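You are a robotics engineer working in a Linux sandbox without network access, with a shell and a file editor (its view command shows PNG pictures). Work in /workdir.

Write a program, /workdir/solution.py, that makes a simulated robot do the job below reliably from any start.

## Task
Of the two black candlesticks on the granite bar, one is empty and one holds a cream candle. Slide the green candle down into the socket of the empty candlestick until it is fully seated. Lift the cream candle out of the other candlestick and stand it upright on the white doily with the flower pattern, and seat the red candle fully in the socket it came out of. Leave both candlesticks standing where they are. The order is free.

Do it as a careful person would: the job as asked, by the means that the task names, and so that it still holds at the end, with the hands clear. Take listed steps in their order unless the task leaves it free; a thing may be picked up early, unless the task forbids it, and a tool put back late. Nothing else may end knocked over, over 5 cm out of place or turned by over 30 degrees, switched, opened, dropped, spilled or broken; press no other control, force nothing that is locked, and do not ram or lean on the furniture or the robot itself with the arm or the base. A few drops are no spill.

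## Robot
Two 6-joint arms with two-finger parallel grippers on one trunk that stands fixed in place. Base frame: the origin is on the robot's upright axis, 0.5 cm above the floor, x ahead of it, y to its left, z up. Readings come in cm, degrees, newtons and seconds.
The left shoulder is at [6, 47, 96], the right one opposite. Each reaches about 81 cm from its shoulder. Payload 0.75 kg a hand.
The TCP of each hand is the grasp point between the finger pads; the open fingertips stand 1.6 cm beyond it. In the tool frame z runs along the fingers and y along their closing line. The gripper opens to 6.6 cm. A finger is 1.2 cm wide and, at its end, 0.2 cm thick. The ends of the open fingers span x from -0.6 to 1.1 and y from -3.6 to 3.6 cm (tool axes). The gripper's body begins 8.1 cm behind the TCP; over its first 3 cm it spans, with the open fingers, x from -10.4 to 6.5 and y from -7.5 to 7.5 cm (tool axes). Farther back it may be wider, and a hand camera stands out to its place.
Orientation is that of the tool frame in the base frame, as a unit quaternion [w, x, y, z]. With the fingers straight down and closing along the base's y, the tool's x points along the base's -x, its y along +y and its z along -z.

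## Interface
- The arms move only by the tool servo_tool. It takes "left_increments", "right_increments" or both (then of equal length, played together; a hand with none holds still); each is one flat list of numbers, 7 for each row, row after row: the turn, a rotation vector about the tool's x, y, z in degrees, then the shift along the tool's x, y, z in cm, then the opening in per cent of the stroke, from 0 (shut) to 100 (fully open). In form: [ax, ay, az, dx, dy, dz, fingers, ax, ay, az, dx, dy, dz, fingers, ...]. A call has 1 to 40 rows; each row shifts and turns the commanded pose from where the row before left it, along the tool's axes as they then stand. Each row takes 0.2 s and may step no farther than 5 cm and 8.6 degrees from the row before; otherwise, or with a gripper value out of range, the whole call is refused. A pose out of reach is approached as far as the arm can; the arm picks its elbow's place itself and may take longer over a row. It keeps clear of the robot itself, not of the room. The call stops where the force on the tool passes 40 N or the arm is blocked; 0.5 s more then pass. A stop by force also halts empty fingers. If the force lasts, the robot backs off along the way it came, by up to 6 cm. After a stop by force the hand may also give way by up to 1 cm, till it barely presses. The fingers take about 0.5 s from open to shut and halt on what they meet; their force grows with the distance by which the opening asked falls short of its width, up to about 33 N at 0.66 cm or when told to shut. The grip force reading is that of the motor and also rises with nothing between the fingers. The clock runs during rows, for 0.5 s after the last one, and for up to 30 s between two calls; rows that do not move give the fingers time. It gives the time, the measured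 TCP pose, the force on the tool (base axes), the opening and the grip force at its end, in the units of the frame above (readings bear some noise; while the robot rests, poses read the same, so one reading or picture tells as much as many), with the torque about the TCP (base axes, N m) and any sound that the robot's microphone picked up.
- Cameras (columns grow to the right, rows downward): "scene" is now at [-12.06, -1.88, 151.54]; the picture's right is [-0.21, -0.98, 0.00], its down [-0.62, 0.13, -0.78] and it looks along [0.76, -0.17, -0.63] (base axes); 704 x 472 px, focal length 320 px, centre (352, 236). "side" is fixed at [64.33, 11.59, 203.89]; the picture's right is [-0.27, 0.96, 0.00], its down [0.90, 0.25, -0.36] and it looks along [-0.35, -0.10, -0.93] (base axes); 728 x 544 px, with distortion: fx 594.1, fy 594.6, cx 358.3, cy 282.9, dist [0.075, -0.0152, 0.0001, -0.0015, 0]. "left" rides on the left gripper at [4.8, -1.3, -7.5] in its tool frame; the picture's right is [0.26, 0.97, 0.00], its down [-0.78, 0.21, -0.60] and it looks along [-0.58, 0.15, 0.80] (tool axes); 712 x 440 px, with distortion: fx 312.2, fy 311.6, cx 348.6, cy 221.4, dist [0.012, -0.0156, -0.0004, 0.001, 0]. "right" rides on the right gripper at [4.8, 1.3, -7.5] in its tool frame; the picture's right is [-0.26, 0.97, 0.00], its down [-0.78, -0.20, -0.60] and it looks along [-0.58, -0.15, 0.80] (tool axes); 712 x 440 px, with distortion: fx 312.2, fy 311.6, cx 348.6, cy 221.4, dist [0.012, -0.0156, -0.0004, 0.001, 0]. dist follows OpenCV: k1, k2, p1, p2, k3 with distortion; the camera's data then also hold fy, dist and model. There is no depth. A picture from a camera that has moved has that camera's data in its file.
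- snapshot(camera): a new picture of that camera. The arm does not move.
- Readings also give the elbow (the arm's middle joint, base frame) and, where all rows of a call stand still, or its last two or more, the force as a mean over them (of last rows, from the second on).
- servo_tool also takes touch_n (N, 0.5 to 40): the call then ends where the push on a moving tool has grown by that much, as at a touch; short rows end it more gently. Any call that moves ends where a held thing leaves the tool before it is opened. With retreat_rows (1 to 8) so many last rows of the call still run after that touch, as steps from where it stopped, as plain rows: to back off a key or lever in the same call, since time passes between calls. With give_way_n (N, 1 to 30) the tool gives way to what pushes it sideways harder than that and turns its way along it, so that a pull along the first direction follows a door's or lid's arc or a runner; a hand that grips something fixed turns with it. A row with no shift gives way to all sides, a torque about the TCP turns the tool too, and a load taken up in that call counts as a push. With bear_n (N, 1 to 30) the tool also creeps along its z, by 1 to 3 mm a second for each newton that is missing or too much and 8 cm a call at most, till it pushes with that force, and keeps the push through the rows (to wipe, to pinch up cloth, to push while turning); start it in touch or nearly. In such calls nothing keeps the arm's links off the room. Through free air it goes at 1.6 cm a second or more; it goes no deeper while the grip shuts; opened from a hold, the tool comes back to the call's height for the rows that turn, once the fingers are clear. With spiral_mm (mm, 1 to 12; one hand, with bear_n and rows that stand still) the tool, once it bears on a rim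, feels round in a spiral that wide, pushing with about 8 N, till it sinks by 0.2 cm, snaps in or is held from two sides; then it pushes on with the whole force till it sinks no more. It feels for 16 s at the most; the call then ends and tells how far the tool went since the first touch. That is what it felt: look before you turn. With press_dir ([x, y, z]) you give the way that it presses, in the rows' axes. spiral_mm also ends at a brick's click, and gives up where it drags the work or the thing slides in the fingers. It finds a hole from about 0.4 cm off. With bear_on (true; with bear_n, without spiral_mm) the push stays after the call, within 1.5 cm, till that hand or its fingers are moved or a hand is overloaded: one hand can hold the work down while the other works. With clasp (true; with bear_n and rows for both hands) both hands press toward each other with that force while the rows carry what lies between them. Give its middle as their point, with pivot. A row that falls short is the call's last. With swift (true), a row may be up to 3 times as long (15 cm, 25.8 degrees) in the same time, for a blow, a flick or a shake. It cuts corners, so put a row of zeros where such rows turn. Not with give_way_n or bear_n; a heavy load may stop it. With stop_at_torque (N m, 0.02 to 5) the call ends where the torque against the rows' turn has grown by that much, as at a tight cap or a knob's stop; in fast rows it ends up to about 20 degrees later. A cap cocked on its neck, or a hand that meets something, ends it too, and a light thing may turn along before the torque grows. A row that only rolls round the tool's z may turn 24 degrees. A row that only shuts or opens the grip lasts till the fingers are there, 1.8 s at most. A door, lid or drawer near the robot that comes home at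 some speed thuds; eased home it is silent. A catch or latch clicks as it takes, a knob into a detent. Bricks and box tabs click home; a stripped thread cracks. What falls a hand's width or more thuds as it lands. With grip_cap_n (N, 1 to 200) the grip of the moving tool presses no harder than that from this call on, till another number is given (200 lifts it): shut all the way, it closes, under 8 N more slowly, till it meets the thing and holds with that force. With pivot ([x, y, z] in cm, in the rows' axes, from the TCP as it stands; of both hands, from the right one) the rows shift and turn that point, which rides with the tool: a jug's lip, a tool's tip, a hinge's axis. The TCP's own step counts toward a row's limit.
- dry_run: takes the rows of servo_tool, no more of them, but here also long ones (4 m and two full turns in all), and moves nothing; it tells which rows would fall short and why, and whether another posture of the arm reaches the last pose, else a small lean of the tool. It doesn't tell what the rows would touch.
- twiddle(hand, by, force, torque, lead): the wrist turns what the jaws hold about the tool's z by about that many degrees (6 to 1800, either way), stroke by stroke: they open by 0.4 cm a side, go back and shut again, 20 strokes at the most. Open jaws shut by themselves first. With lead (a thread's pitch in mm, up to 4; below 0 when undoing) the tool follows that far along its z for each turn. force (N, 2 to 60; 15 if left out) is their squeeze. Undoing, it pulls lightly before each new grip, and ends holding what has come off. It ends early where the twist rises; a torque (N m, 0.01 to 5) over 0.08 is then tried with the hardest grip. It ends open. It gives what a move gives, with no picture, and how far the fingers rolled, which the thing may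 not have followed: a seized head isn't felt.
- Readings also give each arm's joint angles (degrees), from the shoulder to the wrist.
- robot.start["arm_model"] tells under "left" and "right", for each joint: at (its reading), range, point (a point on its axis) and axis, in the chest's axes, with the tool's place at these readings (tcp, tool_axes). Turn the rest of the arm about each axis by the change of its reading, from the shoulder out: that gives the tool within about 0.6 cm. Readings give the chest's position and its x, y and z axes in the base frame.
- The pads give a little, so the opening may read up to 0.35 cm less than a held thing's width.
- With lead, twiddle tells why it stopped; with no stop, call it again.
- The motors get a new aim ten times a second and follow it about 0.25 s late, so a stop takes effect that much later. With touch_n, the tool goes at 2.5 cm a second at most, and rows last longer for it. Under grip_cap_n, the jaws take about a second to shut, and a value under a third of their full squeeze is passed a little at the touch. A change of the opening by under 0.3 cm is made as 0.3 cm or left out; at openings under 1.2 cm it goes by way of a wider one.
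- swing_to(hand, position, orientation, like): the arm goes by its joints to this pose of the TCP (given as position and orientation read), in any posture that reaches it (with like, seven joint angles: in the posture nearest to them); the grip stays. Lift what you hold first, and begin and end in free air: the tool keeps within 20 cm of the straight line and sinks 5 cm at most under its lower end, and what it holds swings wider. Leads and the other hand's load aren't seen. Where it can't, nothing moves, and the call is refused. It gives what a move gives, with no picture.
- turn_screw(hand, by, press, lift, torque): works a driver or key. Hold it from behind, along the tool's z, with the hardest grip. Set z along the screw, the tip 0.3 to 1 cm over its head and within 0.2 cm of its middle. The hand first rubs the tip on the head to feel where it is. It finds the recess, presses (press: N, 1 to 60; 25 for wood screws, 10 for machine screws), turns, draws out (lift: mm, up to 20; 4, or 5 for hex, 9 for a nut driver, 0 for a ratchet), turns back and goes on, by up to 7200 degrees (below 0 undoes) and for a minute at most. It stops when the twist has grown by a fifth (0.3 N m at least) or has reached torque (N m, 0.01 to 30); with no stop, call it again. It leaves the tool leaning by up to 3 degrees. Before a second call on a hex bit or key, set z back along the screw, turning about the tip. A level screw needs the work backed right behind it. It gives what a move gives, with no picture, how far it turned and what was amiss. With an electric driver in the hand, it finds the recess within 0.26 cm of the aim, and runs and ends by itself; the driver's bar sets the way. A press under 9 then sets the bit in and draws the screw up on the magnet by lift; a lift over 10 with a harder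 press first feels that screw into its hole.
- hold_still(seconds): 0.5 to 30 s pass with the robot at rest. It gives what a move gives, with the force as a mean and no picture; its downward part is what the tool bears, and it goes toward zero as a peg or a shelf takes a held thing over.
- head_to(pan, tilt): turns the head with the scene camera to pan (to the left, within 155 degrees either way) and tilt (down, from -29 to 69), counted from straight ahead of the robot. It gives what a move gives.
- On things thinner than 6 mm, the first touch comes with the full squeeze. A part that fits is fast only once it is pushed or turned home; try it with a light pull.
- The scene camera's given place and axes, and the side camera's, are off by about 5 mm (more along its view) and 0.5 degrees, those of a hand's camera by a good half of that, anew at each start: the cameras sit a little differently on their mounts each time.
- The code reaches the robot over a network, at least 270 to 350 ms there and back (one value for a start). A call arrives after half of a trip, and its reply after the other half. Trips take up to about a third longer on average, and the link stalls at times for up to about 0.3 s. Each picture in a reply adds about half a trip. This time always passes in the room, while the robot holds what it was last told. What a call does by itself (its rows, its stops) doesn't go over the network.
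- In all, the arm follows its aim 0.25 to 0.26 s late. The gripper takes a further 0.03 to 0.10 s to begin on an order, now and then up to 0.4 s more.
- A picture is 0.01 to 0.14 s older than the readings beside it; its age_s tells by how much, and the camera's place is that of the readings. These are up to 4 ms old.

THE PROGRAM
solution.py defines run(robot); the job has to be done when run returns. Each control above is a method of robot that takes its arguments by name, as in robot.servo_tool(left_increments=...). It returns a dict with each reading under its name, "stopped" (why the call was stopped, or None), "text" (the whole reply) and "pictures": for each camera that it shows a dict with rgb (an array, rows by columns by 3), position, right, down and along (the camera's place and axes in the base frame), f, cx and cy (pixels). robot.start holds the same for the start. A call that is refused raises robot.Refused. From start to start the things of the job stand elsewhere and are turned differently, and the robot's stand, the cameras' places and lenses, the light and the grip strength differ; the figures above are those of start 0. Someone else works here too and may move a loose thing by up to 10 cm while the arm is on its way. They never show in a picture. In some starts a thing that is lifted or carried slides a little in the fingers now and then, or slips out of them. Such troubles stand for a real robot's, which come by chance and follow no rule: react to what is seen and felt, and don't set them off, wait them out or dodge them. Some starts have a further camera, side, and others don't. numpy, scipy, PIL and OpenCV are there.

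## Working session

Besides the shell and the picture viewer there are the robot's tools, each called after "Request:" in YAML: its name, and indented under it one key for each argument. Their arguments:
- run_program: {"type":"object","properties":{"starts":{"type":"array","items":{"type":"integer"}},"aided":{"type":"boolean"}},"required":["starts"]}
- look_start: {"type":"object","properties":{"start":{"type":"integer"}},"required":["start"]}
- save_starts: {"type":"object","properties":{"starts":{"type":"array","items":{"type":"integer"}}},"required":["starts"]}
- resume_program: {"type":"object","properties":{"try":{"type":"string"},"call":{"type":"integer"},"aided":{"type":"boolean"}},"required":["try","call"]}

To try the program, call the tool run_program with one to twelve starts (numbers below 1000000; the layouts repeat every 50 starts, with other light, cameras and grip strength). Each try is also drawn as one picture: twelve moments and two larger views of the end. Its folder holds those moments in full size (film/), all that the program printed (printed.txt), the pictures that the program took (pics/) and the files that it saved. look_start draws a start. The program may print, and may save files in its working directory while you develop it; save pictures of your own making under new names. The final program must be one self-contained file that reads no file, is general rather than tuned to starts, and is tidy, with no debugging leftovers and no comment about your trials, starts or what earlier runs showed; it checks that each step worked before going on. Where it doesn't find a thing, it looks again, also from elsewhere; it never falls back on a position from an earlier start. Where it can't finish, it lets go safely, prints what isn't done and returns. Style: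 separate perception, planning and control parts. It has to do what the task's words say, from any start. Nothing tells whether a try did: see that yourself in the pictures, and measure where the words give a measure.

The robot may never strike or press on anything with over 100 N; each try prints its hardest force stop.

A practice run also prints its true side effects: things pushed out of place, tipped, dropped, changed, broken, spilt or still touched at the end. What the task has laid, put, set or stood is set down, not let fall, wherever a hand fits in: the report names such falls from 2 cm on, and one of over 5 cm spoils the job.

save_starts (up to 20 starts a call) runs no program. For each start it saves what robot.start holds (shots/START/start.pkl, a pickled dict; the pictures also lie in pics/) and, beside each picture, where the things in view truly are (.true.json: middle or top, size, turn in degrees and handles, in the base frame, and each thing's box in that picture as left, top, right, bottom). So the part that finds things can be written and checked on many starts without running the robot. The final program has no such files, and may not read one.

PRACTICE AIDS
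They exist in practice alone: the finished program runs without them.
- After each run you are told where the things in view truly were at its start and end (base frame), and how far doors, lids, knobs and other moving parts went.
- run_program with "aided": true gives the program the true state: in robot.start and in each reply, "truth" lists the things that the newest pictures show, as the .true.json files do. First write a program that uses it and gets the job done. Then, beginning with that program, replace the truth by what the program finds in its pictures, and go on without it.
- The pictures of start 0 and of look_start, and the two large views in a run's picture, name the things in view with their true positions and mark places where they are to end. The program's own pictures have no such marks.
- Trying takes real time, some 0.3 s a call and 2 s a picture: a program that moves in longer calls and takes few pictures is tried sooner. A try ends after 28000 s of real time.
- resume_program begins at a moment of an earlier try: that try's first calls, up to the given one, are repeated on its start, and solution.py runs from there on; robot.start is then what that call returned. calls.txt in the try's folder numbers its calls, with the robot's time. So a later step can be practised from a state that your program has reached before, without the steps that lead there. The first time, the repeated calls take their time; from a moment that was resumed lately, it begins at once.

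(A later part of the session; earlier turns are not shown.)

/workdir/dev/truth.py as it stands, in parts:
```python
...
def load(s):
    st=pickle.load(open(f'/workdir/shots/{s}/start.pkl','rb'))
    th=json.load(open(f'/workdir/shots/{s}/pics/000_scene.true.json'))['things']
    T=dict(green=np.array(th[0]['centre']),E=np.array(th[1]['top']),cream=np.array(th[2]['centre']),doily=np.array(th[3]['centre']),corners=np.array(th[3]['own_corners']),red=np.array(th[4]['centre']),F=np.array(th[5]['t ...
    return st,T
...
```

View /workdir/runs/023_start7301/film.png

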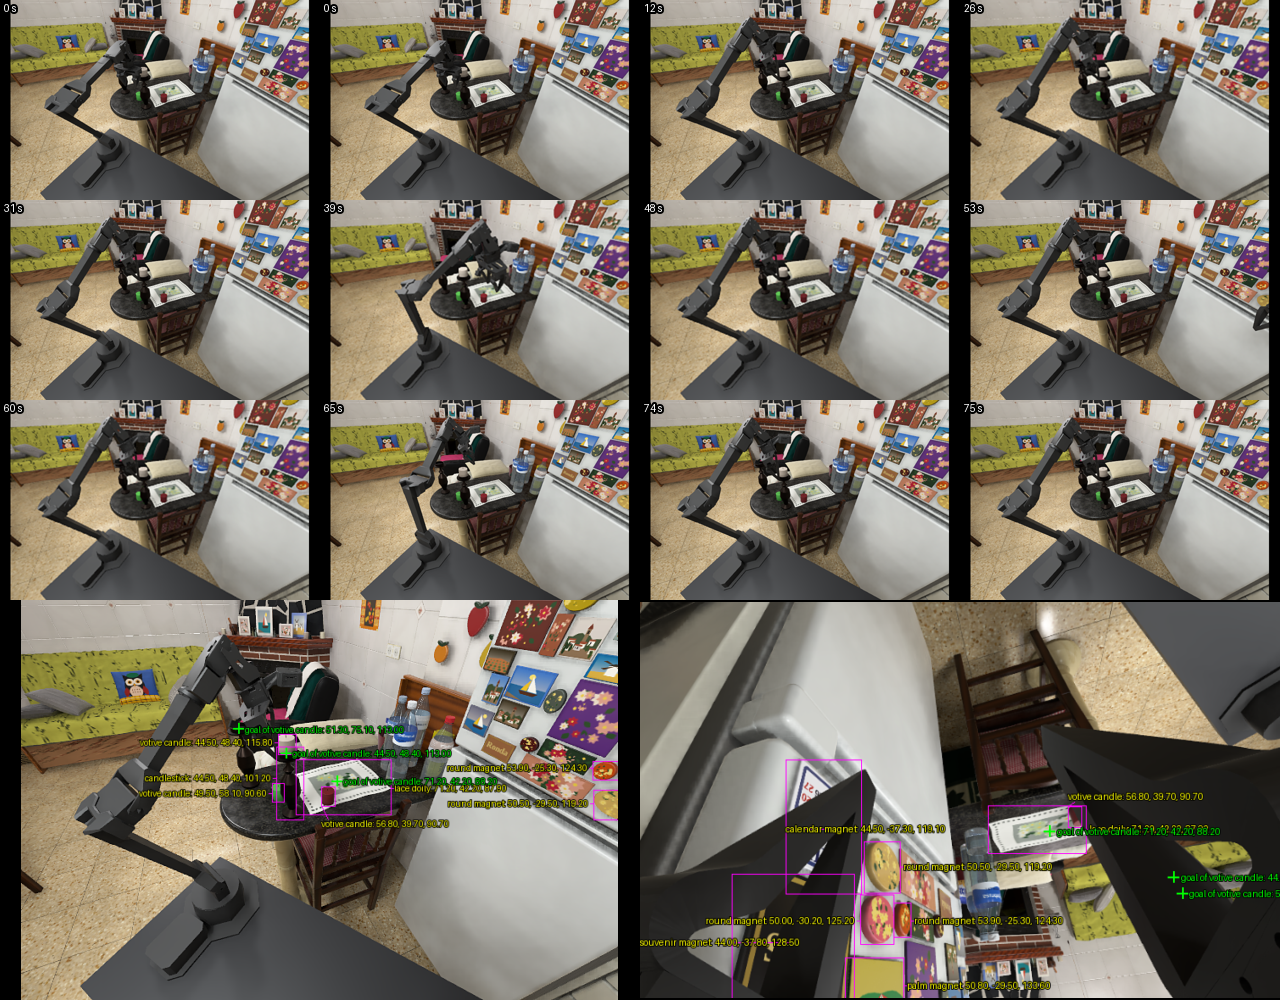

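```bash
cd /workdir && ls shots | sort -n | tr '\n' ' '; echo; ls runs/023_start7301/pics; cat src/a_head.py; cat src/c_plan.py
```

```text
0 1 2 3 4 5 6 7 8 9 10 11 12 13 14 15 16 17 18 19 20 21 22 23 24 25 26 27 28 29 30 31 32 33 34 35 36 37 38 39 
000_left.json
000_left.png
000_right.json
000_right.png
000_scene.json
000_scene.png
000_side.json
000_side.png
001_scene.json
001_scene.png
002_side.json
002_side.png
005_left.json
005_left.png
006_scene.json
006_scene.png
007_side.json
007_side.png
011_right.json
011_right.png
012_scene.json
012_scene.png
013_side.json
013_side.png
016_left.json
016_left.png
017_scene.json
017_scene.png
018_side.json
018_side.png
022_right.json
022_right.png
023_scene.json
023_scene.png
024_side.json
024_side.png
028_left.json
028_left.png
029_scene.json
029_scene.png
030_side.json
030_side.png
033_right.json
033_right.png
034_scene.json
034_scene.png
035_side.json
035_side.png
"""Seats a green and a red candle in two candlesticks and stands a cream one on a doily.

Lengths are in cm, angles in radians unless named otherwise. A thing's frame has its origin
in the middle of its foot and z along its axis.
"""
from dataclasses import dataclass
from functools import cached_property, partial
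from itertools import takewhile

import cv2
import numpy as np
from scipy.spatial.transform import Rotation

UP = np.array([0.0, 0.0, 1.0])
CANDLE_R, CANDLE_H = 2.68, 5.42
MIDDLE = CANDLE_H / 2 * UP
STICK_R, RING_R, SEAT_H, RIM_H = 4.46, 3.36, 25.14, 26.53
DOILY_HALF = np.array([19.1, 14.0])
BAR_END_R, BAR_HALF_WIDTH = 24.5, 21.0
SIDES = ("left", "right")
CANDLES = ("cream", "green", "red")
STICKS = ("first candlestick", "second candlestick")


# ------------------------------------------------------------------ geometry

def unit(v):
    return v / np.maximum(np.linalg.norm(v, axis=-1, keepdims=True), 1e-12)


def ramp(value, zero, one):
    return np.clip((value - zero) / (one - zero), 0, 1)


def rotation(vector):
    return Rotation.from_rotvec(vector).as_matrix()


def rotation_vector(matrix):
    return Rotation.from_matrix(matrix).as_rotvec()


def turn_between(a, b):
    """The rotation vector of the smallest turn from direction a to direction b."""
    cross = np.cross(a, b)
    return unit(cross) * np.arctan2(np.linalg.norm(cross), a @ b)


@dataclass
class Pose:
    """A frame: its origin and its axes as columns."""
    p: np.ndarray
    R: np.ndarray

    @staticmethod
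    def upright(x, y, z):
        return Pose(np.array([x, y, z], float), np.eye(3))

    def __matmul__(self, other):
        return Pose(self.p + self.R @ other.p, self.R @ other.R)

    def inverse(self):
        return Pose(-self.R.T @ self.p, self.R.T)

    def apply(self, points):
        return points @ self.R.T + self.p

    def shifted(self, shift):
        return Pose(self.p + shift, self.R)

    def twisted(self, twist, pivot):
        """Turned by twist[3:] about a pivot and shifted by twist[:3]."""
        turn = rotation(twist[3:])
        return Pose(pivot + turn @ (self.p - pivot) + twist[:3], turn @ self.R)

    def twist_to(self, other, pivot):
        turn = other.R @ self.R.T
        return np.r_[other.p - pivot - turn @ (self.p - pivot), rotation_vector(turn)]


def in_steps(poses, cm, degrees):
    """Poses along the straight ways between the given ones, at most that far apart."""
    steps = poses[:1]
    for before, after in zip(poses, poses[1:]):
        twist = before.twist_to(after, before.p)
        count = 1 + int(max(np.linalg.norm(twist[:3]) / cm, np.degrees(np.linalg.norm(twist[3:])) / degrees))
        steps += [before.twisted(twist * (k + 1) / count, before.p) for k in range(count)]
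    return steps


END_OVER_END = Pose(CANDLE_H * UP, np.diag([1.0, -1.0, -1.0]))


def tool_axes(heading, pitch, roll=0.0):
    """Tool axes with the fingers along a heading and pitched down, their closing line rolled off the level."""
    heading, pitch, roll = (angle[..., None] for angle in np.broadcast_arrays(heading, pitch, roll))
    ahead = np.cos(heading) * [1, 0, 0] + np.sin(heading) * [0, 1, 0]
    y = np.cos(roll) * np.cross(UP, ahead) + np.sin(roll) * UP
    z = np.cos(pitch) * ahead - np.sin(pitch) * np.cross(ahead, y)
    return np.stack([np.cross(y, z), y, z], -1)


def bearing(R):
    """The heading, the pitch and the roll of tool axes."""
    return (np.arctan2(-R[..., 0, 1], R[..., 1, 1]), np.arctan2(-R[..., 2, 2], -R[..., 2, 0]),
            np.arcsin(np.clip(R[..., 2, 1], -1, 1)))


def level_directions(step, end=360):
    return [rotation(np.radians(degrees) * UP)[:, 0] for degrees in range(0, end, step)]


def at_rest(place, axis, in_socket=False):
    """The stable pose nearest to an axis of a candle with its middle over a place. A socket holds it at any lean."""
    if abs(axis[2]) > (0.97 if in_socket else 0.7):
        return Pose.upright(*place) if axis[2] > 0 else Pose.upright(*place) @ END_OVER_END
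    R = tool_axes(np.arctan2(axis[1], axis[0]), -np.arcsin(axis[2]) * in_socket)
    return Pose(place + (CANDLE_R + 0.8 * in_socket) * UP - R @ MIDDLE, R)


def resting_axes(in_socket):
    """Samples of the ways a fallen candle can point, its two ends taken as alike."""
    if in_socket:
        return [UP, *(unit(way + rise * UP) for rise in (0.2, 0.7, 2.2) for way in level_directions(30))]
    return [UP, *level_directions(30, 180)]


class Linkage:
    """One arm's kinematics, elbow up, and its bulk as spheres."""

    def __init__(self, side, start):
        model = start["arm_model"][side]
        points = np.array(model["point"])
        self.shoulder = points[1] + start["chest position"]
        self.upper = np.linalg.norm(points[3] - points[1])
        self.fore = np.linalg.norm(points[5] - points[3])
        self.hand = np.linalg.norm(model["tcp"] - points[5])
        self.inward = -1.0 if side == "left" else 1.0
        half = [(0.25, 3.2, 1.0, 0.75), (0.2, 3.5, -0.6, 1.0), (0.2, 3.8, -2.6, 1.6), (0.4, 4.3, -5.2, 2.3),
                (1.0, 5.1, -7.8, 2.4), (-1.5, 5.1, -8.0, 2.4), (1.5, 2.2, -10.0, 2.8), (-2.0, 2.2, -10.0, 2.8)]
        middle = [(4.9, 1.3 * self.inward, -8.2, 1.8), (-5.5, 0, -11.5, 2.6), (-8.2, 0, -10.8, 3.2),
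                  (0, 0, -13.5, 4.0), (-1.5, 0, -17.0, 4.5), (0, 0, -20.0, 4.2)]
        spheres = np.array(half + [(x, -y, z, r) for x, y, z, r in half] + middle)
        self.hand_centres = spheres[:, :3]
        self.fore_shares = np.linspace(0.15, 1, 6)
        self.radii = np.r_[spheres[:, 3], np.linspace(4.0, 5.5, 6)]

    def solve(self, p, R):
        """Joint angles, wrist and elbow for arrays of tool poses."""
        wrist = p - self.hand * R[..., 2]
        w = wrist - self.shoulder
        swing = np.arctan2(w[..., 1], w[..., 0])
        span = np.linalg.norm(w, axis=-1)
        lean = np.arctan2(np.hypot(w[..., 0], w[..., 1]), w[..., 2])

        def corner(near, far):
            return np.arccos(np.clip((near ** 2 + span ** 2 - far ** 2) / (2 * near * span), -1, 1))

        upper, fore = lean - corner(self.upper, self.fore), lean + corner(self.fore, self.upper)
        frame = tool_axes(swing, fore - np.pi / 2)
        M = np.swapaxes(frame, -1, -2) @ R
        joints = np.stack([swing, upper, fore - upper, np.arctan2(M[..., 1, 2], M[..., 0, 2]),
                           np.arccos(np.clip(M[..., 2, 2], -1, 1)), np.arctan2(M[..., 2, 1], -M[..., 2, 0])], -1)
        return joints, wrist, wrist - self.fore * frame[..., 2]

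    def joints(self, pose):
        return self.solve(pose.p, pose.R)[0]

    def pose(self, q):
        frame = tool_axes(q[0], q[1] + q[2] - np.pi / 2)
        R = frame @ Rotation.from_euler("ZYZ", q[3:]).as_matrix()
        elbow = self.shoulder + self.upper * tool_axes(q[0], q[1] - np.pi / 2)[:, 2]
        return Pose(elbow + self.fore * frame[:, 2] + self.hand * R[:, 2], R)

    def bulk(self, p, R):
        """Centres of the spheres that hold the hand and the forearm."""
        _, wrist, elbow = self.solve(p, R)
        hand = p[..., None, :] + self.hand_centres @ np.swapaxes(R, -1, -2)
        fore = wrist[..., None, :] + self.fore_shares[:, None] * (elbow - wrist)[..., None, :]
        return np.concatenate([hand, fore], -2)


# ------------------------------------------------------------------- planning

STAND_OFF, LIFT = 9.0, 4.0
EASY, TOO_RISKY = 1.5, 12.0
FINGERTIPS = np.array([(x, y, 1.8) for x in (-0.6, 1.1) for y in (-3.3, 3.3)])
# Below this pitch of the fingers, a socket right under the held candle is out of the hand camera's picture.
SHALLOW = np.radians(32)
# The tool's axes in a candle's frame: across its side at any pitch, or on its two ends; and the turns about its axis.
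GRIPS = np.concatenate([tool_axes(0.0, np.radians(np.arange(-178, 180, 4))),
                        tool_axes(0.0, 0.0) @ rotation(np.outer([-0.5, 0.5], np.pi * UP))])
SPINS = rotation(np.outer(np.radians(np.arange(0, 360, 6)), UP))


def barrier(value, least, ample):
    """No cost from ample on, 1 at least, and steeply more below that."""
    short = np.maximum(ample - value, 0) / (ample - least)
    return short ** 2 + 30 * np.maximum(short - 1, 0)


def strain(link, p, R):
    """A cost that grows near full stretch, the joints' ends and singular postures."""
    joints, wrist, _ = link.solve(p, R)
    q, reach = np.degrees(joints), wrist - link.shoulder
    margins = [(link.upper + link.fore - np.linalg.norm(reach, axis=-1), 1.0, 4.0),
               (np.linalg.norm(reach[..., :2], axis=-1), 7, 15), (81 - q[..., 1], 3, 10), (166 - q[..., 2], 8, 20),
               (175 - abs(q[..., 3]), 30, 80), (q[..., 4], 10, 26), (122 - q[..., 4], 4, 10),
               (175 - abs(q[..., 5]), 12, 45)]
    return sum(barrier(*margin) for margin in margins)


class Room:
    """What an arm has to keep clear of."""
    STICK_GAPS = 0.1 * cv2.distanceTransform(
        cv2.fillPoly(np.ones((400, 200), np.uint8), [np.int32(np.round(10 * STICK_SHAPE))], 0), cv2.DIST_L2, 5)

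    def __init__(self, world, side, without):
        self.bar = world.pose("bar").p[2]
        self.doily = world.pose("doily") if "doily" in world else None
        poses = {name: world.pose(name) for name in world.things() if name not in without}
        self.sticks = [poses[name].p for name in STICKS if name in poses]
        self.balls = [(poses[name].apply(MIDDLE), 3.3) for name in CANDLES if name in poses]
        self.balls.append((world.pose(SIDES[1 - SIDES.index(side)]).apply(-10 * UP), 11.0))

    def gap(self, centres, radii):
        """The least distance between a set of spheres and the things."""
        gaps = [np.linalg.norm(centres - centre, axis=-1) - radius for centre, radius in self.balls]
        for foot in self.sticks:
            x, y, z = np.moveaxis(10 * (centres - foot), -1, 0)
            gaps.append(self.STICK_GAPS[z.clip(0, 399).astype(int), np.hypot(x, y).clip(0, 199).astype(int)])
        return (np.min(gaps, axis=0) - radii).min(-1)

    def cost(self, centres, radii, ample, over_bar):
        """Cost of nearness to the things, to the bar, and to the bottles and the fridge beyond the doily."""
        total = 2 * barrier(self.gap(centres, radii), 1.2, ample)
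        total += barrier((centres[..., 2] - radii).min(-1) - self.bar, *over_bar)
        if self.doily:
            beyond = (centres - self.doily.p) @ self.doily.R[:, 0] + radii
            total += barrier(DOILY_HALF[0] + 2.0 - beyond.max(-1), 1.0, 7.0)
        return total


@dataclass
class Station:
    """A pose at which a candle is taken or put, with the least cost and the tool's axes for each hand and grip."""
    support: str
    pose: Pose
    costs: np.ndarray
    axes: np.ndarray


@dataclass
class Transfer:
    """How one hand brings a candle from a source pose to a goal on a support: the tool's axes at both."""
    cost: float
    side: str
    source: Pose
    take: np.ndarray
    support: str
    goal: Pose
    put: np.ndarray


def is_seated(world, colour, stick):
    pose = world.relative(stick, colour)
    return pose.p[2] < SEAT_H + 0.5 and pose.R[2, 2] > np.cos(np.radians(10))


def stands_on_doily(world, colour):
    pose = world.relative("doily", colour)
    return pose.R[2, 2] > 0.99 and (abs(pose.p[:2]) < DOILY_HALF - CANDLE_R - 1.5).all()


def grip_point(pose, R):
    """Where a tool with axes R grips a candle: toward the nearer end, or on both ends above the wick."""
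    axis = pose.R[:, 2]
    along = axis @ R
    return pose.apply(MIDDLE) - 1.2 * np.clip(3 * along[..., 2:], -1, 1) * axis + 1.6 * along[..., 1:2] ** 2 * UP


def needed_rise(world, support, point, R):
    """How much higher than a point the tool has to be for its fingertips to clear the bar or a socket's rim."""
    floor = world.pose(support).p[2] + RIM_H * (support in STICKS)
    return np.maximum(floor + 0.35 - point[..., 2] - (R[..., 2, :] @ FINGERTIPS.T).min(-1), 0)


def station(world, colour, support, pose, slant, extra=0.0):
    """Weighs all ways to handle a candle at a pose. Fingers that slant down by about that angle are preferred."""
    every = pose.R @ SPINS @ GRIPS[:, None]
    usable = (every[..., 2, 2] < -0.2) & (abs(every[..., 2, 1]) < (0.45 if support in STICKS else 0.01))
    if support in STICKS:
        usable &= abs(np.degrees(bearing(every)[1]) - 48) < 28
    R = every[usable]
    (heading, pitch, roll), back, point = bearing(R), -R[..., 2], grip_point(pose, R)
    p = point + np.array([0 * back, 0.5 * STAND_OFF * back, STAND_OFF * back, 0 * back + LIFT * UP])
    liking = extra + 0.75 * (np.minimum(pitch, np.pi - pitch) - slant) ** 2 + 0.2 * (pitch > np.pi / 2)
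    liking += barrier(-needed_rise(world, support, point, R), -0.8, 0.0) + 3 * roll ** 2
    costs = np.full((len(SIDES), *usable.shape), np.inf)
    for k, side in enumerate(SIDES):
        link, room = world.links[side], Room(world, side, (colour, support))
        x, y, _ = pose.p - link.shoulder
        cost = liking + 0.3 * (1 - np.cos(heading - np.arctan2(y, x))) + strain(link, p, R).max(0)
        fit = cost < TOO_RISKY
        cost[fit] += room.cost(link.bulk(p[:, fit], R[fit]), link.radii, 5.0, (0.6, 1.8)).max(0)
        costs[k, usable] = cost
    return Station(support, pose, costs.min(-1), every[np.arange(len(GRIPS)), costs.argmin(-1)])


def source_station(world, colour, slant):
    """The station where a candle is now; in a hand, only that hand and grip are left."""
    holder, pose = world.parent(colour), world.pose(colour)
    if holder not in SIDES:
        return station(world, colour, holder, Pose(pose.p, at_rest(pose.p, pose.R[:, 2], holder in STICKS).R), slant)
    costs = np.full((len(SIDES), len(GRIPS)), np.inf)
    costs[SIDES.index(holder), np.argmax(GRIPS[:, 2] @ world.relative(holder, colour).R[:, 2])] = 0
    return Station(holder, pose, costs, np.broadcast_to(world.pose(holder).R, (*costs.shape, 3, 3)))


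def goals_on(world, target, colour):
    """Places with their extra costs: a candlestick's seat, the doily's inner part, or free room on the bar."""
    if target in STICKS:
        return [(world.pose(target).apply(SEAT_H * UP), 0.0)]
    if target == "doily":
        return [(world.pose("doily").apply(np.array([x, y, 0.1])), 0.01 * (x * x + y * y))
                for x in (-8, -4, 0, 4) for y in (-6, -3, 0, 3, 6)]
    places = np.mgrid[18:80:6, -42:43:6, 0:1].reshape(3, -1).T + world.pose("bar").p
    gaps = Room(world, SIDES[0], (colour,)).gap((places + MIDDLE)[:, None], CANDLE_R)
    return [(place, 0.3 * ramp(inset, 16, 7))
            for place, inset, gap in zip(places, world.inset(places), gaps) if inset > 7 and gap > 4]


def plan_transfer(world, colour, target, slant):
    """The first of up to three transfers that bring a candle to its target, by way of the bar if that is easier."""
    source = source_station(world, colour, slant)
    ends = [station(world, colour, target if target in STICKS else "bar", at_rest(place, UP), slant, extra)
            for place, extra in goals_on(world, target, colour)]
    direct = onward = np.array([end.costs for end in ends])
    if (source.costs + direct).min() > EASY:
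        axes = [UP] if source.pose.R[2, 2] > 0.97 else [UP, *level_directions(45)]
        ends += [station(world, colour, "bar", at_rest(place, axis), slant, extra + 0.6 - 0.3 * axis[2])
                 for place, extra in goals_on(world, "bar", colour) for axis in axes]
        relays = np.array([end.costs for end in ends[len(direct):]])
        for _ in range(2):
            onward = np.concatenate([direct, relays + (relays + onward.min(0)).min((1, 2), keepdims=True)])
    totals = source.costs + onward
    k, hand, grip = np.unravel_index(totals.argmin(), totals.shape)
    return Transfer(totals.min(), SIDES[hand], source.pose, source.axes[hand, grip],
                    ends[k].support, ends[k].pose, ends[k].axes[hand, grip])


def carrying_pose(world, colour, plan, foot):
    """The tool pose that brings a candle, as it now sits in the fingers, to a place. At full stretch it may lean."""
    held = world.relative(plan.side, colour)
    leans = np.radians([0, 2, 4, 6])
    R = rotation(turn_between(plan.put @ held.R[:, 2], plan.goal.R[:, 2])) @ plan.put
    R = R @ rotation(np.outer(leans, [0, -1, 0]))
    p = foot - R @ held.p
    best = (strain(world.links[plan.side], p, R) + 10 * leans).argmin()
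    return Pose(p[best], R[best])


def vantages(link):
    """Tool poses high over the bar's edge, from where the hand's camera overlooks it."""
    return [Pose(np.array([x, -link.inward * y, 126.0]), tool_axes(*np.radians([link.inward * heading, pitch])))
            for x, y, heading, pitch in ((27, 38, 50, 70), (26, 20, 35, 76), (44, 40, 57, 58))]


class Router:
    """Finds clear ways for one hand and its load. A waypoint is x, y, z, heading, pitch and roll."""

    def __init__(self, world, side):
        colour = world.load(side)
        self.world, self.link, self.room = world, world.links[side], Room(world, side, (colour,))
        self.load = world.relative(side, colour).apply(MIDDLE) if colour else None
        self.upright = colour and world.pose(colour).R[2, 2] > 0.9

    def waypoint(self, pose):
        heading, pitch, roll = bearing(pose.R)
        return np.r_[pose.p, np.unwrap([self.link.joints(pose)[0], heading])[1], pitch, roll]

    def hazard(self, way):
        p, R = way[..., :3], tool_axes(way[..., 3], way[..., 4], way[..., 5])
        centres, radii = self.link.bulk(p, R), self.link.radii
        if self.load is not None:
            centres, radii = np.concatenate([centres, (p + R @ self.load)[..., None, :]], -2), np.r_[radii, 3.3]
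        return strain(self.link, p, R) + self.room.cost(centres, radii, 7.0, (1.0, 3.0))

    def safest(self, poses):
        return min(poses, key=lambda pose: self.hazard(self.waypoint(pose)))

    def clear_of(self, pose):
        """The end of the straight way out from among the things: up with a load, else backward."""
        cm = np.arange(10.0)
        way = self.waypoint(pose) + cm[:, None] * np.r_[-pose.R[:, 2] if self.load is None else UP, 0, 0, 0]
        return way[(self.hazard(way) + 0.15 * cm).argmin()]

    def appraise(self, knots):
        """The costs and greatest hazards of the ways through sets of knots. A load is kept well over the bar."""
        legs = np.diff(knots, axis=1)
        ways = (knots[:, :-1, None] + np.linspace(0, 1, 8)[1:, None] * legs[:, :, None]).reshape(len(knots), -1, 6)
        lengths, hazards = np.linalg.norm(legs * [1, 1, 1, 20, 20, 20], axis=-1), self.hazard(ways)
        costs = hazards.max(1) + 2 * hazards.mean(1) + 0.01 * lengths.sum(1) + 0.0004 * (lengths ** 2).sum(1)
        if self.load is not None:
            ample = 10 + 0.35 * (ways[..., 2] - self.room.bar)
            costs += 5 * (ramp(self.world.inset(ways[..., :3]), ample, -8) ** 2).mean(1)
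        return costs, hazards.max(1)

    def route(self, start, end):
        """A way between two tool poses as (risk, poses), by a cross-entropy search over three via points."""
        line = np.linspace(self.clear_of(start), self.clear_of(end), 5)
        inner = np.array([0, 1, 1, 1, 0])[:, None]
        home = inner * np.r_[unit((self.link.shoulder - line[2, :3]) * [1, 1, 0]), 0, 0, 0]
        rise = inner * (self.room.bar + 40 - line) * [0, 0, 1, 0, 0, 0]
        random = np.random.default_rng(0)
        best = (np.inf, None, None)
        for mean in (line, line + 12 * home, line + rise + 5 * home):
            width = inner * [6, 6, 6, 0.25, 0.0 if self.upright else 0.2, 0.0]
            for _ in range(10):
                knots = mean + width * random.standard_normal((60, 5, 6))
                knots[0] = mean
                costs, risks = self.appraise(knots)
                elite = costs.argsort()[:8]
                if costs[elite[0]] < best[0]:
                    best = (costs[elite[0]], risks[elite[0]], knots[elite[0]])
                mean, width = knots[elite].mean(0), (width + knots[elite].std(0)) / 2
        vias = [Pose(knot[:3], tool_axes(*knot[3:])) for knot in best[2][1:-1]]
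        return best[1], [Pose(line[0, :3], start.R), *vias, Pose(line[-1, :3], end.R), end]


def socket_viewpoints(seat, R):
    """Tool poses beside a socket, from where the held candle doesn't hide it."""
    return [Pose(seat - R @ [-1.5, aside, 12.5], R) for aside in (-9.2, 9.2)]
```

Request:
save_starts:
  starts: [7301,51,101,151,201,251,301,351,401,451,1001,2001,3001,4001,5001,6001,7001,7351,7251,900001]

```text
shots/7301: start.pkl, pics/000_scene.true.json, pics/000_right.true.json, pics/000_left.true.json, pics/000_side.true.json
shots/51: start.pkl, pics/000_scene.true.json, pics/000_right.true.json, pics/000_left.true.json, pics/000_side.true.json
shots/101: start.pkl, pics/000_scene.true.json, pics/000_right.true.json, pics/000_left.true.json, pics/000_side.true.json
shots/151: start.pkl, pics/000_scene.true.json, pics/000_right.true.json, pics/000_left.true.json, pics/000_side.true.json
shots/201: start.pkl, pics/000_scene.true.json, pics/000_right.true.json, pics/000_left.true.json, pics/000_side.true.json
shots/251: start.pkl, pics/000_scene.true.json, pics/000_right.true.json, pics/000_left.true.json, pics/000_side.true.json
shots/301: start.pkl, pics/000_scene.true.json, pics/000_right.true.json, pics/000_left.true.json, pics/000_side.true.json
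shots/351: start.pkl, pics/000_scene.true.json, pics/000_right.true.json, pics/000_left.true.json, pics/000_side.true.json
shots/401: start.pkl, pics/000_scene.true.json, pics/000_right.true.json, pics/000_left.true.json, pics/000_side.true.json
shots/451: start.pkl, pics/000_scene.true.json, pics/000_right.true.json, pics/000_left.true.json, pics/000_side.true.json
shots/1001: start.pkl, pics/000_scene.true.json, pics/000_right.true.json, pics/000_left.true.json, pics/000_side.true.json
shots/2001: start.pkl, pics/000_scene.true.json, pics/000_right.true.json, pics/000_left.true.json, pics/000_side.true.json
shots/3001: start.pkl, pics/000_scene.true.json, pics/000_right.true.json, pics/000_left.true.json, pics/000_side.true.json
shots/4001: start.pkl, pics/000_scene.true.json, pics/000_right.true.json, pics/000_left.true.json, pics/000_side.true.json
shots/5001: start.pkl, pics/000_scene.true.json, pics/000_right.true.json, pics/000_left.true.json, pics/000_side.true.json
shots/6001: start.pkl, pics/000_scene.true.json, pics/000_right.true.json, pics/000_left.true.json, pics/000_side.true.json
shots/7001: start.pkl, pics/000_scene.true.json, pics/000_right.true.json, pics/000_left.true.json, pics/000_side.true.json
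shots/7351: start.pkl, pics/000_scene.true.json, pics/000_right.true.json, pics/000_left.true.json, pics/000_side.true.json
shots/7251: start.pkl, pics/000_scene.true.json, pics/000_right.true.json, pics/000_left.true.json, pics/000_side.true.json
shots/900001: start.pkl, pics/000_scene.true.json, pics/000_right.true.json, pics/000_left.true.json, pics/000_side.true.json
```

```bash
cd /workdir && head -c 900 shots/7301/pics/000_scene.true.json; echo; cat dev/surv.py; cat dev/two.sh; cat dev/build.sh; ls dev
```

```text
{"time_s": 0.0, "things": [{"name": "votive candle", "centre": [49.5, 58.1, 90.6], "size": [5.4, 5.4, 5.5], "yaw": 124.0, "tilt": 0, "foot_top_z": [87.9, 93.4], "box": [296, 216, 310, 238]}, {"name": "candlestick socket", "top": [51.3, 75.1, 113.0], "size": [6.0, 6.0], "yaw": 4.0}, {"name": "votive candle", "centre": [44.5, 48.4, 115.8], "size": [5.4, 5.4, 5.5], "yaw": -39.0, "tilt": 0, "foot_top_z": [113.1, 118.6], "box": [305, 158, 324, 182]}, {"name": "lace doily", "centre": [71.2, 42.2, 87.9], "corners": [[94.7, 42.3, 87.9], [63.4, 64.1, 87.9], [46.7, 41.8, 87.9], [78.0, 20.0, 88.0]], "top_z": 88.1, "own_corners": [[46.7, 41.8, 87.9], [78.0, 20.0, 88.0], [94.7, 42.3, 87.9], [63.4, 64.1, 87.9]], "lies_open": 1.0, "box": [324, 188, 436, 253]}, {"name": "votive candle", "centre": [56.8, 39.7, 90.7], "size": [5.4, 5.4, 5.5], "yaw": -39.0, "tilt": 0, "foot_top_z": [87.9, 93.5], "box": [35
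import sys,time; sys.path.insert(0,'/workdir/dev')
from truth import load; from mont import mont
exec(''.join(open('/workdir/src/'+f).read() for f in['a_head.py','b1_view.py','b2_world.py']))
np.set_printoptions(precision=2,suppress=True,linewidth=200)
def read(r,h):
    q=r[h+'_orientation']; return Pose(np.array(r[h+'_position']),Rotation.from_quat(q[1:]+q[:1]).as_matrix())
def make(st):
    w=World({h:Linkage(h,st) for h in SIDES})
    for h in SIDES: w.note_arm(h,w.links[h].joints(read(st,h)),6.6)
    return w
if __name__=='__main__':
  cv2.setNumThreads(1)
  cams=sys.argv[2].split(',')
  om=World.match; LOG=[]
  def m(self,shot,name):
    q=om(self,shot,name); LOG.append((name,q,self.pose(name).p)); return q
  World.match=m
  for k in eval('np.r_[%s]'%sys.argv[1]):
    st,T=load(k); t=time.time(); w=make(st); shots=[w.shot(c,st['pictures'][c]) for c in cams]; LOG.clear(); w.survey(shots); out=[]
    def err(n,p): return min(np.linalg.norm((T[a]-p)[:2]) for a in (['E','F'] if n in STICKS else [n]))
    for n in(*STICKS,*CANDLES,'doily'):
        good=[q for a,q,p in LOG if a==n and q is not None and err(n,p)<2.5]; bad=[q for a,q,p in LOG if a==n and q is not None and err(n,p)>=2.5]
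        out.append('%s %s q%.2f/%.2f'%(n[:2],'%.1f'%err(n,w.pose(n).p) if n in w else 'XXX',max(good+[0]),max(bad+[0])))
    if all(s in w for s in STICKS) and 'cream' in w: assert np.linalg.norm(w.pose(STICKS[0]).p-w.pose(STICKS[1]).p)>10
    c=T['corners']; ye=np.degrees(np.arccos(unit(c[1]-c[0])@w.pose('doily').R[:,0])) if 'doily' in w else -1
    print('%2d'%k,' '.join(o[:6] for o in out),w.relative('doily','bar end').p[:2].round(),'yaw %.0f'%ye,'z %.2f'%(w.pose('bar').p[2]-T['z']),'%.0fs'%(time.time()-t),flush=True)
export OMP_NUM_THREADS=1 OPENBLAS_NUM_THREADS=1
python3 $1 0:20 $2 > /tmp/a.txt 2>&1 & python3 $1 20:40 $2 > /tmp/b.txt 2>&1; wait; cat /tmp/a.txt /tmp/b.txt
cd /workdir; cat src/a_head.py src/b1_view.py src/b2_world.py src/c_plan.py src/d_control.py > solution.py
if [ "$1" != final ]; then cat src/z_dev.py >> solution.py; echo "NOSIDE, INJECT = ${1:-0}, ${2:-0}" >> solution.py; fi
python3 -c "import solution"; rm -rf __pycache__; wc -l solution.py
barend.py
brief.py
build.sh
cam.py
col.py
cream.py
cream2.py
cream3.py
cream4.py
desc.py
ed.py
end_a.png
end_b.png
endcrops.py
grain.py
idp.py
innov.py
inset.py
jo.py
jumps.py
kin.py
lag.py
m.png
mont.py
moved.py
off.pkl
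off.py
ov.py
plantest.py
prof.py
prof0.py
replay.py
runs.py
seg.py
slips.py
stat.py
summ.py
surv.py
tint.py
tip.py
top.py
truth.py
two.sh
vant.py
wick.py
wick2.py
wick3.py
wick4.py
```

```bash
cd /workdir && cat dev/truth.py; cat > dev/stands.py <<'EOF'
import sys,os; sys.path.insert(0,'/workdir/dev')
import numpy as np
from truth import load
np.set_printoptions(precision=0,suppress=True,linewidth=200)
ks=[int(a) for a in sys.argv[1:]] or sorted(int(k) for k in os.listdir('/workdir/shots') if int(k)>=40)
for k in ks:
    try: st,T=load(k)
    except Exception as e: print(k,'ERR',e); continue
    c=T['corners']; d=c[1]-c[0]
    print(k,k%50,'doily',T['doily'],'yaw %.0f'%np.degrees(np.arctan2(d[1],d[0])),'E',T['E'][:2],'F',T['F'][:2],'g',T['green'][:2],'L',np.array(st['left_position']),'R',np.array(st['right_position']),'head',st['head pan, tilt'],'side' in st['pictures'])
EOF
python3 dev/stands.py; python3 dev/stands.py 1 2 3
```

```text
import json,pickle,glob,numpy as np
def load(s):
    st=pickle.load(open(f'/workdir/shots/{s}/start.pkl','rb'))
    th=json.load(open(f'/workdir/shots/{s}/pics/000_scene.true.json'))['things']
    T=dict(green=np.array(th[0]['centre']),E=np.array(th[1]['top']),cream=np.array(th[2]['centre']),doily=np.array(th[3]['centre']),corners=np.array(th[3]['own_corners']),red=np.array(th[4]['centre']),F=np.array(th[5]['top']),z=th[0]['foot_top_z'][0],all=th)
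    return st,T
if __name__=='__main__':
  for s in range(40):
    st,T=load(s)
    d=lambda a,b:np.linalg.norm(T[a][:2]-T[b][:2])
    L=np.array([6,47]);R=np.array([6,-47])
    c=T['corners'];yaw=np.degrees(np.arctan2(*(c[1]-c[0])[1::-1]))
    print(s,'side' in st['pictures'],'z',T['z'],'yaw %.0f'%yaw,'G',T['green'][:2],'E',T['E'][:2],'F',T['F'][:2],'R',T['red'][:2],'D',T['doily'][:2],'GE %.0f GF %.0f EF %.0f RF %.0f RE %.0f'%(d('green','E'),d('green','F'),d('E','F'),d('red','F'),d('red','E')),'| L: G %.0f E %.0f F %.0f'%tuple(np.linalg.norm(T[k][:2]-L) for k in ['green','E','F']),'R: G %.0f F %.0f R %.0f D %.0f'%tuple(np.linalg.norm(T[k][:2]-R) for k in ['green','F','red','doily']))
51 1 doily [ 72. -29.  87.] yaw -35 E [52.  4.] F [ 45. -23.] g [ 50. -13.] L [ 30.  47. 116.] R [ 30. -47. 116.] head [-14.0, 39.0] True
101 1 doily [ 60. -68.  86.] yaw -80 E [ 69. -31.] F [ 46. -45.] g [ 56. -41.] L [ 30.  47. 116.] R [ 30. -47. 116.] head [-34.7, 40.7] True
151 1 doily [71. 42. 88.] yaw -35 E [51. 75.] F [44. 48.] g [50. 58.] L [ 30.  47. 116.] R [ 30. -47. 116.] head [30.2, 26.8] True
201 1 doily [ 71. -22.  87.] yaw -35 E [51. 11.] F [ 44. -16.] g [49. -6.] L [ 30.  47. 116.] R [ 30. -47. 116.] head [4.2, 45.4] True
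251 1 doily [71. 42. 88.] yaw -35 E [51. 75.] F [44. 48.] g [50. 58.] L [ 30.  47. 116.] R [ 30. -47. 116.] head [27.6, 28.2] True
301 1 doily [ 60. -68.  86.] yaw -80 E [ 69. -31.] F [ 46. -45.] g [ 56. -41.] L [ 30.  47. 116.] R [ 30. -47. 116.] head [-29.7, 30.1] True
351 1 doily [71. 42. 88.] yaw -35 E [51. 75.] F [44. 48.] g [50. 58.] L [ 30.  47. 116.] R [ 30. -47. 116.] head [29.9, 24.2] True
401 1 doily [71. 42. 88.] yaw -35 E [51. 75.] F [44. 48.] g [50. 58.] L [ 30.  47. 116.] R [ 30. -47. 116.] head [27.3, 27.5] True
451 1 doily [ 71. -22.  88.] yaw -35 E [51. 11.] F [ 44. -16.] g [49. -6.] L [ 30.  47. 116.] R [ 30. -47. 116.] head [8.7, 38.0] True
1001 1 doily [ 71. -22.  88.] yaw -35 E [51. 11.] F [ 44. -16.] g [49. -6.] L [ 30.  47. 116.] R [ 30. -47. 116.] head [-8.5, 36.3] True
2001 1 doily [ 72. -29.  87.] yaw -35 E [52.  4.] F [ 45. -23.] g [ 50. -13.] L [ 30.  47. 116.] R [ 30. -47. 116.] head [-4.5, 36.6] True
3001 1 doily [ 60. -68.  87.] yaw -80 E [ 69. -31.] F [ 46. -45.] g [ 56. -41.] L [ 30.  47. 116.] R [ 30. -47. 116.] head [-18.3, 33.3] True
4001 1 doily [71. 42. 88.] yaw -35 E [51. 75.] F [44. 48.] g [50. 58.] L [ 30.  47. 116.] R [ 30. -47. 116.] head [30.5, 32.4] True
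5001 1 doily [ 72. -29.  87.] yaw -35 E [52.  4.] F [ 45. -23.] g [ 50. -13.] L [ 30.  47. 116.] R [ 30. -47. 116.] head [-3.0, 32.6] True
6001 1 doily [ 71. -22.  88.] yaw -35 E [51. 11.] F [ 44. -16.] g [49. -6.] L [ 30.  47. 116.] R [ 30. -47. 116.] head [0.2, 27.1] True
7001 1 doily [ 72. -29.  87.] yaw -35 E [52.  4.] F [ 45. -23.] g [ 50. -13.] L [ 30.  47. 116.] R [ 30. -47. 116.] head [1.9, 44.2] True
7251 1 doily [ 72. -29.  87.] yaw -35 E [52.  4.] F [ 45. -23.] g [ 50. -13.] L [ 30.  47. 116.] R [ 30. -47. 116.] head [-5.7, 35.4] True
7301 1 doily [71. 42. 88.] yaw -35 E [51. 75.] F [44. 48.] g [50. 58.] L [ 30.  47. 116.] R [ 30. -47. 116.] head [29.0, 39.0] True
7351 1 doily [ 71. -22.  87.] yaw -35 E [51. 11.] F [ 44. -16.] g [49. -6.] L [ 30.  47. 116.] R [ 30. -47. 116.] head [-12.5, 48.4] True
900001 1 doily [ 71. -22.  87.] yaw -35 E [51. 11.] F [ 44. -16.] g [49. -6.] L [ 30.  47. 116.] R [ 30. -47. 116.] head [-7.3, 43.4] True
1 1 doily [ 71. -22.  88.] yaw -35 E [51. 11.] F [ 44. -16.] g [49. -6.] L [ 30.  47. 116.] R [ 30. -47. 116.] head [8.3, 37.7] True
2 2 doily [ 70. -16.  86.] yaw -37 E [58. 16.] F [44. -9.] g [45.  7.] L [ 30.  47. 116.] R [ 30. -47. 116.] head [12.9, 31.6] True
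3 3 doily [ 66. -17.  87.] yaw -42 E [56. 12.] F [35. -2.] g [46.  2.] L [ 30.  47. 116.] R [ 30. -47. 116.] head [5.1, 31.5] True
```

Request:
save_starts:
  starts: [100,102,103,104,105,106,107,108,109,110,111,112,113,114,115,116,117,118,119,120]

```text
shots/100: start.pkl, pics/000_scene.true.json, pics/000_right.true.json, pics/000_left.true.json, pics/000_side.true.json
shots/102: start.pkl, pics/000_scene.true.json, pics/000_right.true.json, pics/000_left.true.json, pics/000_side.true.json
shots/103: start.pkl, pics/000_scene.true.json, pics/000_right.true.json, pics/000_left.true.json, pics/000_side.true.json
shots/104: start.pkl, pics/000_scene.true.json, pics/000_right.true.json, pics/000_left.true.json, pics/000_side.true.json
shots/105: start.pkl, pics/000_scene.true.json, pics/000_right.true.json, pics/000_left.true.json, pics/000_side.true.json
shots/106: start.pkl, pics/000_scene.true.json, pics/000_right.true.json, pics/000_left.true.json, pics/000_side.true.json
shots/107: start.pkl, pics/000_scene.true.json, pics/000_right.true.json, pics/000_left.true.json, pics/000_side.true.json
shots/108: start.pkl, pics/000_scene.true.json, pics/000_right.true.json, pics/000_left.true.json, pics/000_side.true.json
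shots/109: start.pkl, pics/000_scene.true.json, pics/000_right.true.json, pics/000_left.true.json, pics/000_side.true.json
shots/110: start.pkl, pics/000_scene.true.json, pics/000_right.true.json, pics/000_left.true.json, pics/000_side.true.json
shots/111: start.pkl, pics/000_scene.true.json, pics/000_right.true.json, pics/000_left.true.json, pics/000_side.true.json
shots/112: start.pkl, pics/000_scene.true.json, pics/000_right.true.json, pics/000_left.true.json, pics/000_side.true.json
shots/113: start.pkl, pics/000_scene.true.json, pics/000_right.true.json, pics/000_left.true.json, pics/000_side.true.json
shots/114: start.pkl, pics/000_scene.true.json, pics/000_right.true.json, pics/000_left.true.json, pics/000_side.true.json
shots/115: start.pkl, pics/000_scene.true.json, pics/000_right.true.json, pics/000_left.true.json, pics/000_side.true.json
shots/116: start.pkl, pics/000_scene.true.json, pics/000_right.true.json, pics/000_left.true.json, pics/000_side.true.json
shots/117: start.pkl, pics/000_scene.true.json, pics/000_right.true.json, pics/000_left.true.json, pics/000_side.true.json
shots/118: start.pkl, pics/000_scene.true.json, pics/000_right.true.json, pics/000_left.true.json, pics/000_side.true.json
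shots/119: start.pkl, pics/000_scene.true.json, pics/000_right.true.json, pics/000_left.true.json, pics/000_side.true.json
shots/120: start.pkl, pics/000_scene.true.json, pics/000_right.true.json, pics/000_left.true.json, pics/000_side.true.json
```

Request:
save_starts:
  starts: [121,122,123,124,125,126,128,129,130,131,132,133,134,135,136,137,138,139,140,141]

```text
shots/121: start.pkl, pics/000_scene.true.json, pics/000_right.true.json, pics/000_left.true.json, pics/000_side.true.json
shots/122: start.pkl, pics/000_scene.true.json, pics/000_right.true.json, pics/000_left.true.json, pics/000_side.true.json
shots/123: start.pkl, pics/000_scene.true.json, pics/000_right.true.json, pics/000_left.true.json, pics/000_side.true.json
shots/124: start.pkl, pics/000_scene.true.json, pics/000_right.true.json, pics/000_left.true.json, pics/000_side.true.json
shots/125: start.pkl, pics/000_scene.true.json, pics/000_right.true.json, pics/000_left.true.json, pics/000_side.true.json
shots/126: start.pkl, pics/000_scene.true.json, pics/000_right.true.json, pics/000_left.true.json, pics/000_side.true.json
shots/128: start.pkl, pics/000_scene.true.json, pics/000_right.true.json, pics/000_left.true.json, pics/000_side.true.json
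shots/129: start.pkl, pics/000_scene.true.json, pics/000_right.true.json, pics/000_left.true.json, pics/000_side.true.json
shots/130: start.pkl, pics/000_scene.true.json, pics/000_right.true.json, pics/000_left.true.json, pics/000_side.true.json
shots/131: start.pkl, pics/000_scene.true.json, pics/000_right.true.json, pics/000_left.true.json, pics/000_side.true.json
shots/132: start.pkl, pics/000_scene.true.json, pics/000_right.true.json, pics/000_left.true.json, pics/000_side.true.json
shots/133: start.pkl, pics/000_scene.true.json, pics/000_right.true.json, pics/000_left.true.json, pics/000_side.true.json
shots/134: start.pkl, pics/000_scene.true.json, pics/000_right.true.json, pics/000_left.true.json, pics/000_side.true.json
shots/135: start.pkl, pics/000_scene.true.json, pics/000_right.true.json, pics/000_left.true.json, pics/000_side.true.json
shots/136: start.pkl, pics/000_scene.true.json, pics/000_right.true.json, pics/000_left.true.json, pics/000_side.true.json
shots/137: start.pkl, pics/000_scene.true.json, pics/000_right.true.json, pics/000_left.true.json, pics/000_side.true.json
shots/138: start.pkl, pics/000_scene.true.json, pics/000_right.true.json, pics/000_left.true.json, pics/000_side.true.json
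shots/139: start.pkl, pics/000_scene.true.json, pics/000_right.true.json, pics/000_left.true.json, pics/000_side.true.json
shots/140: start.pkl, pics/000_scene.true.json, pics/000_right.true.json, pics/000_left.true.json, pics/000_side.true.json
shots/141: start.pkl, pics/000_scene.true.json, pics/000_right.true.json, pics/000_left.true.json, pics/000_side.true.json
```

Request:
save_starts:
  starts: [142,143,144,145,146,147,148,149,150,152,153,154,155,156,157,158,159,160,161,162]

```text
shots/142: start.pkl, pics/000_scene.true.json, pics/000_right.true.json, pics/000_left.true.json, pics/000_side.true.json
shots/143: start.pkl, pics/000_scene.true.json, pics/000_right.true.json, pics/000_left.true.json, pics/000_side.true.json
shots/144: start.pkl, pics/000_scene.true.json, pics/000_right.true.json, pics/000_left.true.json, pics/000_side.true.json
shots/145: start.pkl, pics/000_scene.true.json, pics/000_right.true.json, pics/000_left.true.json, pics/000_side.true.json
shots/146: start.pkl, pics/000_scene.true.json, pics/000_right.true.json, pics/000_left.true.json, pics/000_side.true.json
shots/147: start.pkl, pics/000_scene.true.json, pics/000_right.true.json, pics/000_left.true.json, pics/000_side.true.json
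shots/148: start.pkl, pics/000_scene.true.json, pics/000_right.true.json, pics/000_left.true.json, pics/000_side.true.json
shots/149: start.pkl, pics/000_scene.true.json, pics/000_right.true.json, pics/000_left.true.json, pics/000_side.true.json
shots/150: start.pkl, pics/000_scene.true.json, pics/000_right.true.json, pics/000_left.true.json, pics/000_side.true.json
shots/152: start.pkl, pics/000_scene.true.json, pics/000_right.true.json, pics/000_left.true.json, pics/000_side.true.json
shots/153: start.pkl, pics/000_scene.true.json, pics/000_right.true.json, pics/000_left.true.json, pics/000_side.true.json
shots/154: start.pkl, pics/000_scene.true.json, pics/000_right.true.json, pics/000_left.true.json, pics/000_side.true.json
shots/155: start.pkl, pics/000_scene.true.json, pics/000_right.true.json, pics/000_left.true.json, pics/000_side.true.json
shots/156: start.pkl, pics/000_scene.true.json, pics/000_right.true.json, pics/000_left.true.json, pics/000_side.true.json
shots/157: start.pkl, pics/000_scene.true.json, pics/000_right.true.json, pics/000_left.true.json, pics/000_side.true.json
shots/158: start.pkl, pics/000_scene.true.json, pics/000_right.true.json, pics/000_left.true.json, pics/000_side.true.json
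shots/159: start.pkl, pics/000_scene.true.json, pics/000_right.true.json, pics/000_left.true.json, pics/000_side.true.json
shots/160: start.pkl, pics/000_scene.true.json, pics/000_right.true.json, pics/000_left.true.json, pics/000_side.true.json
shots/161: start.pkl, pics/000_scene.true.json, pics/000_right.true.json, pics/000_left.true.json, pics/000_side.true.json
shots/162: start.pkl, pics/000_scene.true.json, pics/000_right.true.json, pics/000_left.true.json, pics/000_side.true.json
```

Request:
save_starts:
  starts: [163,164,165,166,167,168,169,170,171,172,173,174,175,176,177,178,179,180,181,182]

```text
shots/163: start.pkl, pics/000_scene.true.json, pics/000_right.true.json, pics/000_left.true.json, pics/000_side.true.json
shots/164: start.pkl, pics/000_scene.true.json, pics/000_right.true.json, pics/000_left.true.json, pics/000_side.true.json
shots/165: start.pkl, pics/000_scene.true.json, pics/000_right.true.json, pics/000_left.true.json, pics/000_side.true.json
shots/166: start.pkl, pics/000_scene.true.json, pics/000_right.true.json, pics/000_left.true.json, pics/000_side.true.json
shots/167: start.pkl, pics/000_scene.true.json, pics/000_right.true.json, pics/000_left.true.json, pics/000_side.true.json
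shots/168: start.pkl, pics/000_scene.true.json, pics/000_right.true.json, pics/000_left.true.json, pics/000_side.true.json
shots/169: start.pkl, pics/000_scene.true.json, pics/000_right.true.json, pics/000_left.true.json, pics/000_side.true.json
shots/170: start.pkl, pics/000_scene.true.json, pics/000_right.true.json, pics/000_left.true.json, pics/000_side.true.json
shots/171: start.pkl, pics/000_scene.true.json, pics/000_right.true.json, pics/000_left.true.json, pics/000_side.true.json
shots/172: start.pkl, pics/000_scene.true.json, pics/000_right.true.json, pics/000_left.true.json, pics/000_side.true.json
shots/173: start.pkl, pics/000_scene.true.json, pics/000_right.true.json, pics/000_left.true.json, pics/000_side.true.json
shots/174: start.pkl, pics/000_scene.true.json, pics/000_right.true.json, pics/000_left.true.json, pics/000_side.true.json
shots/175: start.pkl, pics/000_scene.true.json, pics/000_right.true.json, pics/000_left.true.json, pics/000_side.true.json
shots/176: start.pkl, pics/000_scene.true.json, pics/000_right.true.json, pics/000_left.true.json, pics/000_side.true.json
shots/177: start.pkl, pics/000_scene.true.json, pics/000_right.true.json, pics/000_left.true.json, pics/000_side.true.json
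shots/178: start.pkl, pics/000_scene.true.json, pics/000_right.true.json, pics/000_left.true.json, pics/000_side.true.json
shots/179: start.pkl, pics/000_scene.true.json, pics/000_right.true.json, pics/000_left.true.json, pics/000_side.true.json
shots/180: start.pkl, pics/000_scene.true.json, pics/000_right.true.json, pics/000_left.true.json, pics/000_side.true.json
shots/181: start.pkl, pics/000_scene.true.json, pics/000_right.true.json, pics/000_left.true.json, pics/000_side.true.json
shots/182: start.pkl, pics/000_scene.true.json, pics/000_right.true.json, pics/000_left.true.json, pics/000_side.true.json
```

Request:
save_starts:
  starts: [183,184,185,186,187,188,189,190,191,192,193,194,195,196,197,198,199,200,202,203]

```text
shots/183: start.pkl, pics/000_scene.true.json, pics/000_right.true.json, pics/000_left.true.json, pics/000_side.true.json
shots/184: start.pkl, pics/000_scene.true.json, pics/000_right.true.json, pics/000_left.true.json, pics/000_side.true.json
shots/185: start.pkl, pics/000_scene.true.json, pics/000_right.true.json, pics/000_left.true.json, pics/000_side.true.json
shots/186: start.pkl, pics/000_scene.true.json, pics/000_right.true.json, pics/000_left.true.json, pics/000_side.true.json
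shots/187: start.pkl, pics/000_scene.true.json, pics/000_right.true.json, pics/000_left.true.json, pics/000_side.true.json
shots/188: start.pkl, pics/000_scene.true.json, pics/000_right.true.json, pics/000_left.true.json, pics/000_side.true.json
shots/189: start.pkl, pics/000_scene.true.json, pics/000_right.true.json, pics/000_left.true.json, pics/000_side.true.json
shots/190: start.pkl, pics/000_scene.true.json, pics/000_right.true.json, pics/000_left.true.json, pics/000_side.true.json
shots/191: start.pkl, pics/000_scene.true.json, pics/000_right.true.json, pics/000_left.true.json, pics/000_side.true.json
shots/192: start.pkl, pics/000_scene.true.json, pics/000_right.true.json, pics/000_left.true.json, pics/000_side.true.json
shots/193: start.pkl, pics/000_scene.true.json, pics/000_right.true.json, pics/000_left.true.json, pics/000_side.true.json
shots/194: start.pkl, pics/000_scene.true.json, pics/000_right.true.json, pics/000_left.true.json, pics/000_side.true.json
shots/195: start.pkl, pics/000_scene.true.json, pics/000_right.true.json, pics/000_left.true.json, pics/000_side.true.json
shots/196: start.pkl, pics/000_scene.true.json, pics/000_right.true.json, pics/000_left.true.json, pics/000_side.true.json
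shots/197: start.pkl, pics/000_scene.true.json, pics/000_right.true.json, pics/000_left.true.json, pics/000_side.true.json
shots/198: start.pkl, pics/000_scene.true.json, pics/000_right.true.json, pics/000_left.true.json, pics/000_side.true.json
shots/199: start.pkl, pics/000_scene.true.json, pics/000_right.true.json, pics/000_left.true.json, pics/000_side.true.json
shots/200: start.pkl, pics/000_scene.true.json, pics/000_right.true.json, pics/000_left.true.json, pics/000_side.true.json
shots/202: start.pkl, pics/000_scene.true.json, pics/000_right.true.json, pics/000_left.true.json, pics/000_side.true.json
shots/203: start.pkl, pics/000_scene.true.json, pics/000_right.true.json, pics/000_left.true.json, pics/000_side.true.json
```

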